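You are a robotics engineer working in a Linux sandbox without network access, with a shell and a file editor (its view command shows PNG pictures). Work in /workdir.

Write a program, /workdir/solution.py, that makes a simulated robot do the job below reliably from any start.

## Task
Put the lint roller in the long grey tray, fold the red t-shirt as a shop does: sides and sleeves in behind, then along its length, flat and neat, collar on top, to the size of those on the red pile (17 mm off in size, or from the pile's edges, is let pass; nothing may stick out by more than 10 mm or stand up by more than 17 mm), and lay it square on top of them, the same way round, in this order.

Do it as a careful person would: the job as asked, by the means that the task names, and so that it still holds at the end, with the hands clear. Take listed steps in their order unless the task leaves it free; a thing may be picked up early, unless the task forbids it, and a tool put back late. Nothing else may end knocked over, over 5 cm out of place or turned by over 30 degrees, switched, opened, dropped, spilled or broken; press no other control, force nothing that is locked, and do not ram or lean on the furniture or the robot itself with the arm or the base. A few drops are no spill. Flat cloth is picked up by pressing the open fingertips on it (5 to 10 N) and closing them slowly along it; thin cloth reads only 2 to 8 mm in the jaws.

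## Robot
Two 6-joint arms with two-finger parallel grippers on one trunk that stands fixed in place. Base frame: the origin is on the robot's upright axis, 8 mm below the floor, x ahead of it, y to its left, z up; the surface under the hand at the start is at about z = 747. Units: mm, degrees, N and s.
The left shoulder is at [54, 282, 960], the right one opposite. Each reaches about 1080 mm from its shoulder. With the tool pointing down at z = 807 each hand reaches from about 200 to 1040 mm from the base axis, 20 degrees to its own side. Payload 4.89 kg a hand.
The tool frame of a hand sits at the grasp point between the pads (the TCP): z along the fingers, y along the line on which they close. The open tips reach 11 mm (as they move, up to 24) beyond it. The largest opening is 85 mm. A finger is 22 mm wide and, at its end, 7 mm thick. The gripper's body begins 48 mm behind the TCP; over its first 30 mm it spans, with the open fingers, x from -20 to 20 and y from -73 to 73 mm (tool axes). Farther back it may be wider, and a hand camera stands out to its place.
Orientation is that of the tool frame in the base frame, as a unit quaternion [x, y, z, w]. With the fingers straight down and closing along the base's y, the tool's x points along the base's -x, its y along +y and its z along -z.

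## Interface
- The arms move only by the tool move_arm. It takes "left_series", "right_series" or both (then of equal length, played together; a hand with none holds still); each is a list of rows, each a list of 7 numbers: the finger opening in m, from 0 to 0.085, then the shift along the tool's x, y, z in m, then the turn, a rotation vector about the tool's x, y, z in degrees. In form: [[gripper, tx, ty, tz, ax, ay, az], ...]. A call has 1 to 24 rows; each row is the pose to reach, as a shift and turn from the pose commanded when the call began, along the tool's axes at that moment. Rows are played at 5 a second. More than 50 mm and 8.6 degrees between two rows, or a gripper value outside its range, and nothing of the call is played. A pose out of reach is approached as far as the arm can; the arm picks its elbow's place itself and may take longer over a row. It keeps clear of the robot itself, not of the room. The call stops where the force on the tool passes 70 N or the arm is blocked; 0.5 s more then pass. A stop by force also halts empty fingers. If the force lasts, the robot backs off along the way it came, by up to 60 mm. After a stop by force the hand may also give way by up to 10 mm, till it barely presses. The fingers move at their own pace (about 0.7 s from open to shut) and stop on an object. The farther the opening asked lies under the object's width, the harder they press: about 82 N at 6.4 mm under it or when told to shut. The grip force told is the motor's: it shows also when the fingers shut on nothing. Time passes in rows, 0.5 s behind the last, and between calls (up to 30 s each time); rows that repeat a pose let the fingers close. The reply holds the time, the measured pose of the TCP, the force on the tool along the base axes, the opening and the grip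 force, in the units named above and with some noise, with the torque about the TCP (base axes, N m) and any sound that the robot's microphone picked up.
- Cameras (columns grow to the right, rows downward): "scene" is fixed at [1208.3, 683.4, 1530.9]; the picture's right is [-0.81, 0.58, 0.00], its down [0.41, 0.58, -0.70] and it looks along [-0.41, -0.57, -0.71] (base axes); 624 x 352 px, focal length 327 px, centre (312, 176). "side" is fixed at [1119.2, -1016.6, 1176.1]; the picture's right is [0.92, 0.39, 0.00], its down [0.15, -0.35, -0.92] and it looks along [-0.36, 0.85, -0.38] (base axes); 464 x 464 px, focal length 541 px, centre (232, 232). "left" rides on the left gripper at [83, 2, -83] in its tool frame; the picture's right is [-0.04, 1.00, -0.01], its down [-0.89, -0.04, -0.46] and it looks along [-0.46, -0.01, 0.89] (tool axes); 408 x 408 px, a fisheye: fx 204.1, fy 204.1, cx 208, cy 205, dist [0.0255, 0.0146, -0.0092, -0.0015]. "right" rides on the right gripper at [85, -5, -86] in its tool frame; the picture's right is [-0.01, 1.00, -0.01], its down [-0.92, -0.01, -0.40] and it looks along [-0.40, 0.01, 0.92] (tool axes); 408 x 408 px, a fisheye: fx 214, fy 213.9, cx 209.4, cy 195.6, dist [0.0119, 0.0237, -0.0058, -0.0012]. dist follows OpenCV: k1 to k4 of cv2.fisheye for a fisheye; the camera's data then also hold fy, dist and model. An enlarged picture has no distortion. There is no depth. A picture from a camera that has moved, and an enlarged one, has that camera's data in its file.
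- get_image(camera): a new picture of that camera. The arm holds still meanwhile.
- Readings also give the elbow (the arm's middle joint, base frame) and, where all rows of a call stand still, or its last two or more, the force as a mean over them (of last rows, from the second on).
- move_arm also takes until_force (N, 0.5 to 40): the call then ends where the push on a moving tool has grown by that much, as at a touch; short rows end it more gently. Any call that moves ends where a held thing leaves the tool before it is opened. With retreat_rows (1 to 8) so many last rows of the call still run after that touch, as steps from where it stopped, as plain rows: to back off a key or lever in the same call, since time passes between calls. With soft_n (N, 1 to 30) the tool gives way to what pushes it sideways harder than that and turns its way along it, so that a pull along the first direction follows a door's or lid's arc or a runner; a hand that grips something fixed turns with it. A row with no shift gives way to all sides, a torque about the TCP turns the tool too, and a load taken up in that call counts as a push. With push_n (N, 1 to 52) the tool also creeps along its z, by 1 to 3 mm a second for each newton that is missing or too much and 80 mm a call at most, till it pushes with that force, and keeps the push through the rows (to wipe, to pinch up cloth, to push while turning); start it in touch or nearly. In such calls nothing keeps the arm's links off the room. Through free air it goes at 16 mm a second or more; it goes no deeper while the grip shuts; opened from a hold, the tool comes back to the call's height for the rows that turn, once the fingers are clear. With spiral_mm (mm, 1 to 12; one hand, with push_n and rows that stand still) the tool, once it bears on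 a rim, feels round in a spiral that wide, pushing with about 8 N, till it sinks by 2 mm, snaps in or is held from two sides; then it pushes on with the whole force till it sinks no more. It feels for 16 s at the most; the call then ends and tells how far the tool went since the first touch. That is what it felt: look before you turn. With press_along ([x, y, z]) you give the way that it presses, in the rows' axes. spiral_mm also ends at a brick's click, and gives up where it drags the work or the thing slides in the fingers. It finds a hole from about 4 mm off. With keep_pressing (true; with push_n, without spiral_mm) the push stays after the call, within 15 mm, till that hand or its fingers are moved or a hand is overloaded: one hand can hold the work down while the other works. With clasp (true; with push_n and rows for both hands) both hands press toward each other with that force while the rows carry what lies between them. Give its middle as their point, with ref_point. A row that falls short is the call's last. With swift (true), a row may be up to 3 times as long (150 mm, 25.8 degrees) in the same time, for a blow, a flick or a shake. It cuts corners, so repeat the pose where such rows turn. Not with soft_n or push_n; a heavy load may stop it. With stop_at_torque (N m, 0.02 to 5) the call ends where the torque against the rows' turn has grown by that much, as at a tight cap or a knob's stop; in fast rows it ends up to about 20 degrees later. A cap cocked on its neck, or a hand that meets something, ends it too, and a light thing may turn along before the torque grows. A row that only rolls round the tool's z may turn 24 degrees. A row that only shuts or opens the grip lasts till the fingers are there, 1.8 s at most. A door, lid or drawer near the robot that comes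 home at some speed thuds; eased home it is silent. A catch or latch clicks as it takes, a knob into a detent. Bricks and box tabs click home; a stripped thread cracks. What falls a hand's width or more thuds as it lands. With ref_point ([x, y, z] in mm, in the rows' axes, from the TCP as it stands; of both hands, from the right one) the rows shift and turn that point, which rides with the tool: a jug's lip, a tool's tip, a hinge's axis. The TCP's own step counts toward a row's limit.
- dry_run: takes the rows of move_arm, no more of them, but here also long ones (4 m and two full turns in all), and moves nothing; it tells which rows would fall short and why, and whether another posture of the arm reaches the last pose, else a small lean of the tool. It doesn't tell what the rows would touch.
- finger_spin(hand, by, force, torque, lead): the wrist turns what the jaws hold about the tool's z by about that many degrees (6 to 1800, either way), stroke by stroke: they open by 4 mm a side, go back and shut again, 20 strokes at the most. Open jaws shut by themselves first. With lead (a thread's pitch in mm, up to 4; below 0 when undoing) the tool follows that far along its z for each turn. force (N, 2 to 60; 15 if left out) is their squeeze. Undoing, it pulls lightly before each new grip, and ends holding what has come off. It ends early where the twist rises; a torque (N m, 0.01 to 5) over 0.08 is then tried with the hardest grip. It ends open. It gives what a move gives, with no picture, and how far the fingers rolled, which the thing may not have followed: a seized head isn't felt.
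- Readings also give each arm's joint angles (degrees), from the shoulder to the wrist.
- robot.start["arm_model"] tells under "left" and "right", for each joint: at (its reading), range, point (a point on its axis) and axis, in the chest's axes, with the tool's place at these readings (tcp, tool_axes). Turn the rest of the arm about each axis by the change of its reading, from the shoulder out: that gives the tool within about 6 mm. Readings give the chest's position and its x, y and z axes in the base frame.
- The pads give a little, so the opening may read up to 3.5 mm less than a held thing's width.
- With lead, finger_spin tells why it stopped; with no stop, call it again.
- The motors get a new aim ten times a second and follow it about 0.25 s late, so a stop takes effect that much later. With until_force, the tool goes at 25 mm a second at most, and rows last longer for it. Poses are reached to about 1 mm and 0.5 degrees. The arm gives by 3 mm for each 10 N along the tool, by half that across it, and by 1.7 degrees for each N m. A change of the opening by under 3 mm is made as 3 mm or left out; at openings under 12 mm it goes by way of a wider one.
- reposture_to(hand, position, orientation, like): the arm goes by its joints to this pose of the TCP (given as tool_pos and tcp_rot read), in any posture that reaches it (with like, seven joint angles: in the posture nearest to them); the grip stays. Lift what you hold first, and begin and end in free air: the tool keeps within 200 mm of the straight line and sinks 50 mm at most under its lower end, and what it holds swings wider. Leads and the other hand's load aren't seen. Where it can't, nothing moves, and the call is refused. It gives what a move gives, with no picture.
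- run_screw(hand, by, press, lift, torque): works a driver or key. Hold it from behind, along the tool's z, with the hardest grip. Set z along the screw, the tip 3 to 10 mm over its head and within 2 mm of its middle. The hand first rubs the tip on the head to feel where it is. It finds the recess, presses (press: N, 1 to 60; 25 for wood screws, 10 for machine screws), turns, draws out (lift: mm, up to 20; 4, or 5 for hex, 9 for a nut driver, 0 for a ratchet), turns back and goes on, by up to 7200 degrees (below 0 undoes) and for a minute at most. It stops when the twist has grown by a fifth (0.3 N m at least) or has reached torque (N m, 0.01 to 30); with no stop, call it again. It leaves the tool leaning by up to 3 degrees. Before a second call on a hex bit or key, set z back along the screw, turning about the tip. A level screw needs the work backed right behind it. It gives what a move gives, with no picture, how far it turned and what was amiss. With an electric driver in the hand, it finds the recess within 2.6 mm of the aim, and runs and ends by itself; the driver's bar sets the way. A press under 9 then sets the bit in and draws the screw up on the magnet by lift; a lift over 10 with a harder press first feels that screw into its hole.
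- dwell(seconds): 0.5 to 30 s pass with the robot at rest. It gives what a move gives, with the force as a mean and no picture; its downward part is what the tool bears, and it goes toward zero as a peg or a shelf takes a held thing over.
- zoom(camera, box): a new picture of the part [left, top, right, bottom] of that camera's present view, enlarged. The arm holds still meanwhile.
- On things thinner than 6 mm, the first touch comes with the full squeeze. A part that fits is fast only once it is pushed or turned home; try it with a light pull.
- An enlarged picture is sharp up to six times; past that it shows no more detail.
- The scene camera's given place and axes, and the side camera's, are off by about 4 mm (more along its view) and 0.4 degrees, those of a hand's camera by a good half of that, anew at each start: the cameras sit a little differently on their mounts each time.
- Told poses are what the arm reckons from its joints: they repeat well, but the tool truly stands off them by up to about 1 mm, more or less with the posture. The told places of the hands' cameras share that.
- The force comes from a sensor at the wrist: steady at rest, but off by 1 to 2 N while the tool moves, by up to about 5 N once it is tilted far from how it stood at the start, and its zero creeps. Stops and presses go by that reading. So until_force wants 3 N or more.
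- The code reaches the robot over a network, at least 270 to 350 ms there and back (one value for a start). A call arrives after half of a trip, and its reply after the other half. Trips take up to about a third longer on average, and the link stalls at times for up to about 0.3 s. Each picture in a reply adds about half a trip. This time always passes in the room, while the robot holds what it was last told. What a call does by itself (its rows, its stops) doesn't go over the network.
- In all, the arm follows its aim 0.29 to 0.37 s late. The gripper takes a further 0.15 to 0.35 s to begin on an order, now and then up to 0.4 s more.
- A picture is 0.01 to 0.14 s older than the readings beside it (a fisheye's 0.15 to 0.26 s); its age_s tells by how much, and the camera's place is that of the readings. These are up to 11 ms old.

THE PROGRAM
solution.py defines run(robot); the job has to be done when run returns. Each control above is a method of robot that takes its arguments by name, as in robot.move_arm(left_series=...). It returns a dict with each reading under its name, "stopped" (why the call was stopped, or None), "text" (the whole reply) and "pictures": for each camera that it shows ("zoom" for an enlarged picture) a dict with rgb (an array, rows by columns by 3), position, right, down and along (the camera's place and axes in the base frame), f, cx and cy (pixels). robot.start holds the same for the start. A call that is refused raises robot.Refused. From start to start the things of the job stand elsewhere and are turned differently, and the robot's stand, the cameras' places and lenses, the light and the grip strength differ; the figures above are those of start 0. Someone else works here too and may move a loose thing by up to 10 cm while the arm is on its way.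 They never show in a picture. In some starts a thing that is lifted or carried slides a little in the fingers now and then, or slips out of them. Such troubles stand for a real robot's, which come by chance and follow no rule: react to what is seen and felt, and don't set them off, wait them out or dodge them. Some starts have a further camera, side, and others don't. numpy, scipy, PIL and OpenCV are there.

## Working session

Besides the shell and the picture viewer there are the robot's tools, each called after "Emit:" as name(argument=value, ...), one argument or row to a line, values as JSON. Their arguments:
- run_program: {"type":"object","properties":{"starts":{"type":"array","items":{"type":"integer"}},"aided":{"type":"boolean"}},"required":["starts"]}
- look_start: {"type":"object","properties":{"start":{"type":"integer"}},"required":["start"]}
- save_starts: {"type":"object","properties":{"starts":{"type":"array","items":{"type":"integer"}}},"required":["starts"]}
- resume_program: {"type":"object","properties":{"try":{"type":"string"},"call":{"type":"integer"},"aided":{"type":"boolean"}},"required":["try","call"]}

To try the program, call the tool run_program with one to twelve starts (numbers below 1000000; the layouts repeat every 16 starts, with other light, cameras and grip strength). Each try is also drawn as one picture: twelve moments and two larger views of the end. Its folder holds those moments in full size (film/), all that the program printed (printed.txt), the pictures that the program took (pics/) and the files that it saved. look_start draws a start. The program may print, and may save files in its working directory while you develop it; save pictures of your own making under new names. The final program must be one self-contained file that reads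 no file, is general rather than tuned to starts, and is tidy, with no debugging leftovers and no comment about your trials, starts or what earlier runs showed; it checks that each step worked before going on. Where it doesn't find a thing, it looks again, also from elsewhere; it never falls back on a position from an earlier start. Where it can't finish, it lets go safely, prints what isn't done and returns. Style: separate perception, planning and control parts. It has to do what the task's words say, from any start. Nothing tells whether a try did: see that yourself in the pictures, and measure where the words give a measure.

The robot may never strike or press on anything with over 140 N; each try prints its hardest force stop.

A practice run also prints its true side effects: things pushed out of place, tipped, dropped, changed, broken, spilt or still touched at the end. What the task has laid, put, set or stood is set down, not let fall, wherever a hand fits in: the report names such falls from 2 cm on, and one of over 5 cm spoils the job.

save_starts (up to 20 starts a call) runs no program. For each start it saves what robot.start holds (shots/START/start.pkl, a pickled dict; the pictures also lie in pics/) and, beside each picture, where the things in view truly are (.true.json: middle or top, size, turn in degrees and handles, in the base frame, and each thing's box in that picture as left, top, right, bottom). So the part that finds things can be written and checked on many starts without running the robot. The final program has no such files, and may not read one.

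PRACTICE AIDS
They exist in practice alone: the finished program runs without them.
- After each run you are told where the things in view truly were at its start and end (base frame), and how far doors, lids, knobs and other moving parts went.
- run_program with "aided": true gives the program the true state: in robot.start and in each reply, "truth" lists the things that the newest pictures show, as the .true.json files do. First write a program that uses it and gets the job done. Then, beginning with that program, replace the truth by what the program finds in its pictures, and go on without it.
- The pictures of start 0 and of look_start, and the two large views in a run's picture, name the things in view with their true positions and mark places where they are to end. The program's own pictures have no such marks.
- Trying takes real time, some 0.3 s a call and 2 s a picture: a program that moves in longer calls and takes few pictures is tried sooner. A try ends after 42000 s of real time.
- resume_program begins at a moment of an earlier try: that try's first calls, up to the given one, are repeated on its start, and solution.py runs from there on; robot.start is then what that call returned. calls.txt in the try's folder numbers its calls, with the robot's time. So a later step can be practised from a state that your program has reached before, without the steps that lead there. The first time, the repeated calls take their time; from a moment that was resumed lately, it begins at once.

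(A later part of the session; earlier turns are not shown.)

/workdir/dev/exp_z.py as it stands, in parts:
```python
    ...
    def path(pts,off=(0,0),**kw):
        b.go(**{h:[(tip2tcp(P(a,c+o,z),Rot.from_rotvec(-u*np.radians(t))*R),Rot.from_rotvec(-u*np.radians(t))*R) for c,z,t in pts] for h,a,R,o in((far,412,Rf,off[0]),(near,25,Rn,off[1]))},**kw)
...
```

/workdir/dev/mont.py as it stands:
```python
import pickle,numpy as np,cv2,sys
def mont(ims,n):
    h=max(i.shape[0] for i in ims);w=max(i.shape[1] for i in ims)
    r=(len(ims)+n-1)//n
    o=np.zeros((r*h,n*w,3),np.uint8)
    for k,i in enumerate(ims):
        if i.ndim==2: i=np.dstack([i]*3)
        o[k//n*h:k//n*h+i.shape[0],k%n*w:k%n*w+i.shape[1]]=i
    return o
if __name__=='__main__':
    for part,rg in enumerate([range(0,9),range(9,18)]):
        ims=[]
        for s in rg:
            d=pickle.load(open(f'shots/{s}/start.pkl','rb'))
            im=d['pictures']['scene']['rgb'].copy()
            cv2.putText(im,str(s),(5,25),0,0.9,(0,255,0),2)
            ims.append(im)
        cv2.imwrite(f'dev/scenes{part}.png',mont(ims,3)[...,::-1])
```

```bash
cd /workdir; ls; ls runs | tail -20; cat solution.py; cat dev/lib.py
```

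```text
dev
pics
runs
shots
solution.py
start0
005_start2
005_start34
005_start50
005_start66
005_start82
005_start98
006_start18
007_start66
008_start114
008_start130
008_start146
008_start162
008_start178
008_start18
008_start2
008_start34
008_start50
008_start66
008_start82
008_start98
import sys; sys.path.insert(0,'/workdir/dev')
from lib import *
def run(robot):
    b=Bot(robot); t0=time.time(); N=start_no()//16%12
    say=b.say; b.say=lambda t='':say('%s rt%.0f'%(t,time.time()-t0))
    sh=b.thing('red t-shirt'); C=np.array(sh['own_corners']); zt=736
    pile=b.thing('folded red t-shirt')
    v=unit(C[0]-C[1]); v[2]=0; u=A(v[1],-v[0],0); O=(C[0]+C[1])/2; O[2]=zt+2
    P=lambda a,c,z=0:O+u*a+v*c+Z*z
    def rep(tag):
        s=b.thing('red t-shirt'); f=lambda q:[int((A(*q)-O)@u),int((A(*q)-O)@v),int(q[2]-O[2]+2)]
        print(tag,'own',[f(q) for q in s['own_corners']],'neck',f(s['neck']),'top',s['top_z']-O[2]+2,'corn',[f(q)[:2] for q in s['corners']])
        return np.array([f(q) for q in s['own_corners']])
    def pinch(spec,g,press=1.5):
        b.go(**{h:[(p+Z*50,R,g),(p+Z*12,R,g)] for h,(p,R) in spec.items()},speed=240,turn=42)
        b.play({h:[(p+Z*dz,R,q) for dz,q in ((5,g),(1,g),(-press+.7,g),(-press,g))] for h,(p,R) in spec.items()}); b.say('press')
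        b.play({h:[(p+Z*dz,R,q) for dz,q in ((-press/2+.3,0),(-press/2+.9,0),(-press/2+1.5,0))] for h,(p,R) in spec.items()}); b.say('pinched')
    def at(t,R,g,zc):
        p=tip2tcp(t,R); p[2]=zc+low(R,g); return p,R
    def release(g,to):
        b.play({h:[(b.pos(h)-b.rot(h).apply([0,0,z]),b.rot(h),g) for z in (.6,1.2,1.8,2.4,5,15,35,60)] for h in H})
    far,near='left','right'; w=97
    Rf=down(0,u[:2]*26); Rn=down(0)
    pinch({far:at(P(412,w),Rf,30,zt+3),near:at(P(25,w),Rn,30,zt+3)},30)
    def path(pts,off=(0,0),**kw):
        b.go(**{h:[(tip2tcp(P(a,c+o,z),Rot.from_rotvec(-u*np.radians(t))*R),Rot.from_rotvec(-u*np.radians(t))*R) for c,z,t in pts] for h,a,R,o in((far,412,Rf,off[0]),(near,25,Rn,off[1]))},**kw)
    c0=100
    path([(w-5,40,0),(w-20,150,0),(w+40,300,0),(c0+160,360,0)],speed=220)
    path([(c0+100,335,0),(c0,280,0),(c0-100,215,0),(c0-150,175,0)],speed=150)
    b.image('left'); K=rep('rev')
    taper=[14,14,-15][N%3]
    cn=K[1][1]+27; cf=K[2][1]-58+taper
    path([(-100,156,0),(-65,140,0),(0,122,0),(40,92,8),(70,52,17),(84,10,25)],off=(cf,cn),speed=110)
    release(22,0)
    c=look(b,'left',P(220,cn),'z',zt); b.say('looked')
    O,u,v,L,W=frame(outline(c,zt+10,P(220,cn))); O[2]=zt+2; rep('strip')
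    S={'left':1,'right':-1}
    R={'left':down(-90+np.degrees(np.arctan2(u[1],u[0])),-v[:2]*20),'right':down(90+np.degrees(np.arctan2(u[1],u[0])),v[:2]*20)}
    if N==11:
        b.snap('before',P(150,0,10),180)
        R={h:down(-90*S[h],-v[:2]*S[h]*5) for h in H}
        for a in (25,75,125):
            b.go(**{h:[(at(P(a,S[h]*(W/2-5)),R[h],18,zt+z)[0],R[h],18) for z in (35,0)] for h in H},speed=120,hold=1); b.say('press')
            b.go(**{h:(b.pos(h)+Z*30,) for h in H})
        b.go(**{h:(b.pos(h)+Z*80+u*100,) for h in H})
        b.snap('after',P(150,0,10),180); rep('pressed')
    hw=[40,55][N//3%2]; peak=[185,205,205][N%3]; g=50
    print('taper',taper,'hw',hw,'peak',peak)
    b.go(**{h:(P(210,S[h]*(hw+60),130),R[h],g) for h in H},speed=240,turn=42)
    pinch({h:at(P(210,S[h]*hw),R[h],g,zt+4) for h in H},g,2)
    def path(pts,**kw):
        T=lambda t:Rot.from_rotvec(-v*np.radians(t))
        b.go(**{h:[(tip2tcp(P(a,S[h]*hw,z),T(t)*R[h]),T(t)*R[h]) for a,z,t in pts] for h in H},**kw); b.say('path')
    path([(245,45,0),(325,130,8),(390,peak-8,15),(415,peak,15)],speed=150)
    b.snap('up',P(400,0,110),170,('side',)); rep('up')
    path([(340,min(peak,192),15),(275,165,15),(210,105,15),(178,48,22),(165,15,30)],speed=130)
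    b.image('right'); rep('down')
    release(30,0)
    b.go(**{h:(b.pos(h)+Z*40+v*S[h]*60,) for h in H})
    c=look(b,'left',P(270,0),'l',zt+15,350); b.snap('rel',P(270,0,10),150,('side',))
    O,u,v,L,W=frame(outline(c,zt+18,P(270,0)),np.arctan2(u[1],u[0])); O[2]=zt+2; rep('packet')
    lean,g,ins=[(12,45,-3),(25,55,-2),(45,50,12),(25,40,4)][N%4]
    print('lean',lean,g,ins)
    def Rs(h,l): return down(np.degrees(np.arctan2(u[1],u[0])),-v[:2]*S[h]*l)
    cl=np.cos(np.radians(lean)); a0=105; hv=W/2-ins-g/2*cl
    b.go(**{h:(P(a0,S[h]*(hv+60),130),Rs(h,lean),g) for h in H},speed=240,turn=42)
    if ins>0:
        b.go(**{h:[at(P(a0,S[h]*(hv+ins+6)),Rs(h,lean),g,zt+z)+(g,) for z in (50,0.3)] for h in H},speed=150)
        b.go(**{h:at(P(a0,S[h]*hv),Rs(h,lean),g,zt+0.3) for h in H},speed=40); b.say('in')
        b.play({h:[(b.pos(h)+Z*dz,b.rot(h),0) for dz in (-.6,-1.2,-1.8)] for h in H}); b.say('pinched')
    else:
        pinch({h:at(P(a0,S[h]*hv),Rs(h,lean),g,zt+1) for h in H},g,1)
    hh=hv-12
    def path(pts,**kw):
        b.go(**{h:[(tip2tcp(P(a0,S[h]*c,z),Rs(h,l)),Rs(h,l)) for c,z,l in pts] for h in H},**kw); b.say('path')
    path([(hh,40,(lean+45)/2),(hh,150,45)],speed=120)
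    b.snap('carry',P(a0,0,120),170); rep('carry')
    y=np.radians(pile['yaw']+90); u=A(np.cos(y),np.sin(y),0); v=A(-u[1],u[0],0); O=A(*pile['centre'])-u*L/2; O[2]=pile['foot_top_z'][1]+2
    path([(hh,90,45)],speed=200)
    path([(hh,40,50),(hv,14,55)],speed=60)
    b.snap('set',P(a0,0,20),170,('side',))
    release(30,0)
    c=look(b,'right',P(115,0),'p',O[2]+10,350); b.snap('end',P(115,0,0),150)
    rep('end'); b.say('end')
import numpy as np, cv2, time, pickle
from scipy.spatial.transform import Rotation as Rot, Slerp
H=('left','right')
def A(*a): return np.array(a,float)
def unit(v): v=np.asarray(v,float); return v/np.linalg.norm(v)
def down(yaw=0,lean=(0,0)):
    """lean: vector (deg) of the direction in which the finger tips point away from straight down"""
    R=Rot.from_euler('z',yaw,degrees=True)*Rot.from_quat([0,1,0,0])
    return Rot.from_rotvec(np.radians([lean[1],-lean[0],0]))*R
def project(c,P):
    d=np.asarray(P,float)-c['position']
    x,y,z=d@c['right'],d@c['down'],d@c['along']
    if c.get('model')=='fisheye':
        r=np.hypot(x,y)+1e-9; t=np.arctan2(r,z); k=c['dist']; t2=t*t
        s=t*(1+t2*(k[0]+t2*(k[1]+t2*(k[2]+t2*k[3]))))/r
        s=np.where(t<1.25,s,1e3)
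    else: s=np.where(z>1,1/np.maximum(z,1),1e3)
    return np.stack([c['cx']+c['f']*x*s,c['cy']+c.get('fy',c['f'])*y*s],-1)
def topview(c,z,x0=400,x1=1100,y0=-400,y1=400,res=1.0):
    xs=np.arange(x1,x0,-res);ys=np.arange(y1,y0,-res)
    X,Y=np.meshgrid(xs,ys,indexing='ij')
    uv=project(c,np.stack([X,Y,np.full_like(X,z)],-1)).astype(np.float32)-0.5
    return cv2.remap(c['rgb'],uv[...,0],uv[...,1],cv2.INTER_CUBIC)
class Bot:
    def __init__(s,robot):
        s.r=robot; s.last=robot.start; s.n=0
        if 'left_tool_pos' not in s.last: s.last=robot.dwell(seconds=0.5)
        s.grip={h:(0 if s.last[h+'_grasp_force']>10 else min(85,s.last[h+'_finger_gap'])) for h in H}
        s.cams={}; s.truth=robot.start.get('truth')
    def pos(s,h): return np.array(s.last[h+'_tool_pos'],float)
    def rot(s,h): return Rot.from_quat(s.last[h+'_tcp_rot'])
    def gap(s,h): return s.last[h+'_finger_gap']
    def force(s,h): return np.array(s.last[h+'_ft_force'])
    def say(s,tag=''):
        print(f"[{s.last['t']:.0f}] {tag}",*[f"{h[0]}:{s.pos(h).round(1).tolist()} g{s.gap(h)} F{s.force(h).tolist()}" for h in H],s.last['stopped'] or '')
    def play(s,rows,**kw):
        """rows: hand -> list of (pos,rot,grip)"""
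        n=len(next(iter(rows.values())))
        k=-(-n//24); step=-(-n//k)
        for i in range(0,n,step):
            a={}
            for h,rs in rows.items():
                p0,R0=s.pos(h),s.rot(h).inv()
                a[h+'_series']=[[min(max(g,0),85)/1000,*(R0.apply(p-p0)/1000).tolist(),*(R0*R).as_rotvec(degrees=True).tolist()] for p,R,g in rs[i:i+step]]
                s.grip[h]=rs[i:i+step][-1][2]
            s.last=s.r.move_arm(**a,**kw)
            if s.last['stopped']:
                if 'until_force' not in kw: s.say('STOP')
                return False
            extra=[k for k in s.last if ('short' in k or 'sound' in k or 'heard' in k)]
            for k2 in extra: print('   ',k2,s.last[k2])
        return True
    def go(s,speed=200,turn=38,hold=0,**kw):
        """kw: left=[(pos,rot,grip),...] way points; None keeps."""
        W={}
        for h in H:
            if kw.get(h) is not None:
                w=kw.pop(h); w=[w] if isinstance(w,tuple) else w
                cur=(s.pos(h),s.rot(h),s.grip[h]); L=[cur]
                for q in w:
                    q=tuple(q)+(None,)*(3-len(q))
                    cur=tuple(c if v is None else v for c,v in zip(cur,q)); cur=(np.asarray(cur[0],float),)+cur[1:]; L.append(cur)
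                W[h]=L
            else: kw.pop(h,None)
        m=len(next(iter(W.values())))
        dur=[max(max(np.linalg.norm(L[i+1][0]-L[i][0])/speed,np.degrees((L[i][1].inv()*L[i+1][1]).magnitude())/turn,1e-3) for L in W.values()) for i in range(m-1)]
        T=np.r_[0,np.cumsum(dur)]; n=max(1,int(np.ceil(T[-1]*5)))
        ts=np.minimum(np.arange(1,n+1)/n*T[-1],T[-1]); ts=np.r_[ts,[T[-1]]*hold]
        rows={}
        for h,L in W.items():
            P=np.array([l[0] for l in L]); Rs=Slerp(T,Rot.concatenate([l[1] for l in L]))(ts)
            G=[L[min(m-1,np.searchsorted(T,t))][2] for t in ts]
            rows[h]=[(np.array([np.interp(t,T,P[:,j]) for j in range(3)]),Rs[i],G[i]) for i,t in enumerate(ts)]
        return s.play(rows,**kw)
    def jaws(s,seq,**kw):
        a={h+'_series':[[g/1000,0,0,0,0,0,0] for g in gs] for h,gs in seq.items()}
        for h,gs in seq.items(): s.grip[h]=gs[-1]
        s.last=s.r.move_arm(**a,**kw)
    def save(s,c,name):
        s.n+=1
        cv2.imwrite(f'v{s.n:02d}_{name}.png',c['rgb'][...,::-1]); pickle.dump(c,open(f'v{s.n:02d}_{name}.pkl','wb'))
    def image(s,cam,name=None):
        r=s.r.get_image(camera=cam); c=r['pictures'][cam]; s.truth=r.get('truth')
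        if name: s.save(c,name+'_'+cam)
        return c
    def snap(s,name,p,rad=300,cams=('scene','side')):
        for cam in cams:
            if cam not in s.cams: s.cams[cam]=s.r.start['pictures'].get(cam) or s.image(cam)
            c=s.cams[cam]; h,w=c['rgb'].shape[:2]
            u=project(c,p); k=rad*c['f']/np.linalg.norm(np.array(p)-c['position']); kv=k*h/w
            if w>h: k*=1.3;kv*=1.3
            k=min(k,w/2);kv=min(kv,h/2)
            u=np.clip(u,[k,kv],[w-k,h-kv])
            r=s.r.zoom(camera=cam,box=[int(u[0]-k),int(u[1]-kv),int(u[0]+k),int(u[1]+kv)]); s.truth=r.get('truth')
            s.save(r['pictures']['zoom'],name+'_'+cam)
    def thing(s,name): 
        return next((t for t in s.truth if t['name']==name),None)
import os
Z=A(0,0,1)
def start_no(): return int(os.getcwd().split('start')[-1].split('_')[0])
BASE={'left':A(60,420,960),'right':A(60,-420,960)}
def ext(g): return 24-(57.15-np.sqrt(57.15**2-(g/2-6)**2))
def stretch(h,p,R):
    """shoulder to wrist-1 distance"""
    zt=R.apply([0,0,1]); W=p-242*zt-BASE[h]
    d=np.hypot(W[0],W[1]); sg=1 if h=='left' else -1
    a=np.arctan2(W[1],W[0])+sg*np.arcsin(134/d)
    e=A(np.cos(a),np.sin(a),0); n=A(-e[1],e[0],0)
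    ax=unit(np.cross(zt,n))
    W1=W-100*ax
    return np.hypot(W1@e,W1[2])
def tip2tcp(t,R,g=0): return np.asarray(t,float)-R.apply([0,0,ext(g)])
def lean_for(h,tips,yaw,dirn,lim=805):
    for l in range(0,50,2):
        R=down(yaw,np.asarray(dirn[:2])*l)
        if all(stretch(h,tip2tcp(t,R),R)<lim for t in tips): return l
    return 50
def pinch(b,spec,g=40,mode='rows',press=6):
    """spec: hand -> (tip point on cloth, R)"""
    b.go(**{h:(tip2tcp(t+Z*18,R),R,g) for h,(t,R) in spec.items()})
    for h,(t,R) in spec.items():
        b.go(**{h:(tip2tcp(t-Z*10,R),)},speed=20,until_force=4); b.say('touch')
    if mode=='push':
        b.jaws({h:[0] for h in spec},push_n=press)
    else:
        gs=list(np.arange(g,-1,-5.))+[0,0] if mode=='rows' else [g,0,0,0]
        b.play({h:[(b.pos(h)-Z*(1.2-(ext(q)-ext(g))+0.05*i),b.rot(h),q) for i,q in enumerate(gs)] for h in spec})
    b.say('pinched')
def low(R,g):
    """how far the lowest finger corner lies under the TCP"""
    M=R.as_matrix()[2]
    return -M[2]*ext(g)+abs(M[0])*10+abs(M[1])*(g/2+6)
def qpinch(b,spec,zc,g=30,press=1.5):
    """spec: hand -> (tip point on cloth, R); zc = height of pressed cloth"""
    tc={}
    for h,(t,R) in spec.items():
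        p=tip2tcp(t,R); p[2]=zc+low(R,g); tc[h]=p
    b.go(**{h:[(tc[h]+Z*40,R,g),(tc[h]+Z*12,R,g)] for h,(t,R) in spec.items()})
    b.play({h:[(tc[h]+Z*dz,R,q) for dz,q in ((5,g),(1,g),(-press+.2,g),(-press+.1,g),(-press,0),(-press+.1,0),(-press+.2,0),(-press+.3,0))] for h,(t,R) in spec.items()})
    b.say('pinched')
def look(b,h,p,name,zt,height=400):
    R=down(0); o='left' if h=='right' else 'right'
    b.go(**{h:[(b.pos(h)+Z*60,),(A(p[0]+60,p[1],zt+height-85),R,85)],o:[(b.pos(o)+Z*60,),(A(520,p[1]+(380 if o=='left' else -380),zt+250),R,85)]},speed=240)
    c=b.image(h,name)
    cv2.imwrite(f't{b.n:02d}_{name}.png',topview(c,zt+8,p[0]-280,p[0]+280,p[1]-180,p[1]+180,1.25)[...,::-1])
    return c
import builtins
def print(*a):
    with open('log.txt','a') as f: builtins.print(*a,file=f)
from scipy import ndimage as ndi
def redness(im):
    f=cv2.GaussianBlur(im.astype(np.float32),(0,0),1.0)
    return (f[...,0]-f[...,1])/(f[...,0]+f[...,1]+10)
def outline(c,z,p,rx=300,ry=220):
    im=topview(c,z,p[0]-rx,p[0]+rx,p[1]-ry,p[1]+ry)
    m=ndi.binary_fill_holes(cv2.morphologyEx((redness(im)>0.22).astype(np.uint8),cv2.MORPH_CLOSE,np.ones((7,7))))
    l,n=ndi.label(m); k=l[rx,ry] or 1+np.argmax(np.bincount(l.ravel())[1:])
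    i,j=np.nonzero(l==k)
    return np.stack([p[0]+rx-i,p[1]+ry-j],1)
def frame(pts,yaw=0):
    for _ in range(3):
        u=A(np.cos(yaw),np.sin(yaw)); v=A(-u[1],u[0]); a,c=pts@u,pts@v
        lo,hi=np.percentile(a,[0.5,99.9]); S=np.arange(lo+10,hi-35,10)
        E=np.array([[c[abs(a-s)<2].min(),c[abs(a-s)<2].max()] for s in S])
        k=np.polyfit(S,E.mean(1),1); yaw+=k[0]
    O=u*lo+v*np.polyval(k,lo)
    print(' frame O',O.round(),'yaw %.1f len %.0f'%(np.degrees(yaw),hi-lo),'widths',(E[:,1]-E[:,0])[::3].round().astype(int).tolist())
    return A(*O,0),A(*u,0),A(*v,0),hi-lo,np.median(E[:,1]-E[:,0])
```

```bash
cd /workdir; ls runs/008_start34; cat runs/008_start34/log.txt; cat dev/m.py
```

```text
calls.txt
film
film.png
log.txt
pics
printed.txt
solution.py
t01_z.png
t03_l.png
t08_p.png
v01_z_left.pkl
v01_z_left.png
v02_up_side.pkl
v02_up_side.png
v03_l_left.pkl
v03_l_left.png
v04_rel_side.pkl
v04_rel_side.png
v05_carry_scene.pkl
v05_carry_scene.png
v06_carry_side.pkl
v06_carry_side.png
v07_set_side.pkl
v07_set_side.png
v08_p_right.pkl
v08_p_right.png
v09_end_scene.pkl
v09_end_scene.png
v10_end_side.pkl
v10_end_side.png
[5] press rt31 l:[904.1, 68.8, 763.5] g30.4 F[-0.1, -0.3, 1.5] r:[527.2, 72.7, 761.6] g30.1 F[-0.8, 0.0, 3.7] 
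[7] pinched rt82 l:[904.1, 68.8, 764.1] g2.9 F[-0.5, -0.5, 1.1] r:[527.4, 71.6, 762.7] g3.2 F[0.0, 0.8, 1.0] 
rev own [[0, -36, 123], [-3, 50, 2], [334, 152, 4], [350, -18, 36]] neck [432, -37, 90] top 188.0 corn [[334, 152], [-3, 50], [2, -56], [447, -50]]
[25] looked rt484 l:[782.6, 52.0, 1051.6] g85.1 F[-0.1, 0.3, -0.4] r:[518.7, -329.3, 985.9] g85.1 F[-0.1, 0.1, 0.2] 
 frame O [502.  59.] yaw 0.6 len 436 widths [186, 185, 186, 185, 187, 187, 186, 185, 184, 183, 184, 184, 181, 178]
strip own [[1, 44, 1], [-2, -32, 1], [334, 64, 1], [343, -51, 5]] neck [431, -13, 1] top 25.0 corn [[428, 63], [2, 91], [-1, -97], [427, -94]]
taper -15 hw 40 peak 205
[33] press rt541 l:[712.0, 109.6, 762.3] g50.4 F[0.2, 0.8, 4.2] r:[713.4, 13.3, 762.8] g50.4 F[0.6, -0.5, 3.8] 
[36] pinched rt644 l:[712.6, 109.3, 765.5] g5.1 F[0.2, 0.4, 7.4] r:[713.6, 13.1, 765.9] g6.7 F[1.7, 0.7, 8.4] 
[38] path rt751 l:[910.1, 112.5, 960.0] g4.5 F[0.5, 0.1, -0.9] r:[912.1, 14.8, 959.2] g6.4 F[0.6, 0.2, -0.2] 
up own [[408, 59, 7], [409, -24, 13], [419, 40, 71], [432, -29, 64]] neck [452, -24, 7] top 222.0 corn [[446, 90], [375, 79], [385, -83], [464, -104]]
[43] path rt891 l:[656.6, 109.1, 771.7] g4.5 F[0.3, 0.6, 0.2] r:[656.8, 13.2, 773.4] g6.4 F[0.7, 0.4, 2.4] 
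down own [[332, 55, 10], [313, -31, 12], [271, 37, 22], [294, -34, 22]] neck [355, -26, 1] top 40.0 corn [[343, 90], [155, 85], [152, -91], [344, -114]]
 frame O [642.  65.] yaw -3.0 len 225 widths [187, 189, 190, 197, 202, 203]
packet own [[189, 62, 10], [176, -24, 12], [130, 41, 22], [156, -28, 22]] neck [217, -17, 1] top 43.0 corn [[199, 98], [9, 86], [7, -88], [212, -106]]
lean 45 50 12
[59] in rt1078 l:[751.1, 144.9, 772.6] g49.9 F[1.5, 1.2, -1.8] r:[742.4, -25.9, 773.3] g50.4 F[1.8, -1.6, 1.1] 
[62] pinched rt1177 l:[750.9, 144.4, 771.1] g5.6 F[1.3, -0.3, -0.6] r:[742.3, -25.0, 771.8] g5.1 F[1.9, 0.0, 1.8] 
[64] path rt1274 l:[750.4, 133.3, 904.8] g5.6 F[1.5, 1.3, -1.6] r:[742.7, -14.0, 904.7] g5.1 F[1.7, -1.6, 0.6] 
carry own [[173, 73, 112], [180, -26, 123], [140, 21, 88], [143, -16, 106]] neck [198, -15, 96] top 174.0 corn [[176, 98], [21, 86], [19, -91], [185, -94]]
[69] path rt1525 l:[552.5, -364.7, 906.2] g5.6 F[1.7, 1.1, -1.4] r:[550.0, -512.4, 905.0] g5.1 F[1.6, -0.6, 0.7] 
[72] path rt1662 l:[555.3, -351.7, 828.2] g5.6 F[2.0, -0.1, -1.0] r:[548.7, -526.2, 828.2] g5.1 F[2.6, 0.7, 3.9] 
end own [[170, 74, 2], [181, -33, 15], [141, 23, 5], [144, -17, 11]] neck [204, -18, 2] top 44.0 corn [[193, 96], [14, 89], [11, -92], [204, -97]]
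[78] end rt1824 l:[520.4, -58.5, 1060.3] g84.8 F[0.6, -0.2, -0.1] r:[622.7, -439.2, 1074.8] g85.1 F[-0.4, -0.1, -0.2] 
#!/usr/bin/env python3
# usage: m.py out ncols scale files...
import sys,cv2,numpy as np,os
sys.path.insert(0,'/workdir/dev')
from mont import mont
out,n,sc=sys.argv[1],int(sys.argv[2]),float(sys.argv[3])
ims=[]
for f in sys.argv[4:]:
    i=cv2.imread(f)
    if i is None: continue
    i=cv2.resize(i,None,fx=sc,fy=sc,interpolation=cv2.INTER_AREA if sc<1 else cv2.INTER_CUBIC)
    p=f.split('/'); lab=(p[1].split('start')[-1]+':' if p[0]=='runs' else '')+os.path.basename(f)[:-4]
    cv2.putText(i,lab,(3,13),0,0.45,(0,0,0),3);cv2.putText(i,lab,(3,13),0,0.45,(0,255,0),1)
    ims.append(i)
o=mont(ims,n);cv2.imwrite(out,o);print(o.shape,len(ims))
```

```bash
cd /workdir; S="2 18 34 50 66 82 98 114 130 146 162 178"; python3 - <<E
import cv2,glob,sys
sys.path.insert(0,'dev')
from mont import mont
for tag in 'lp':
    ims=[]
    for s in "$S".split():
        f=glob.glob(f'runs/008_start{s}/t*_{tag}.png')[0]
        i=cv2.imread(f); h,w=i.shape[:2]; i=i[h//2-130:h//2+130, w//2-120:w//2+120]
        i=cv2.resize(i,None,fx=1.1,fy=1.1); cv2.putText(i,s,(3,13),0,0.5,(0,255,0),1); ims.append(i)
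    cv2.imwrite(f'/tmp/m_{tag}.png',mont(ims,6))
E
python3 dev/m.py /tmp/m_e.png 4 0.8 $(for s in $S; do ls runs/008_start$s/v*_end_side.png; done)
```

```text
(1113, 1484, 3) 12
```

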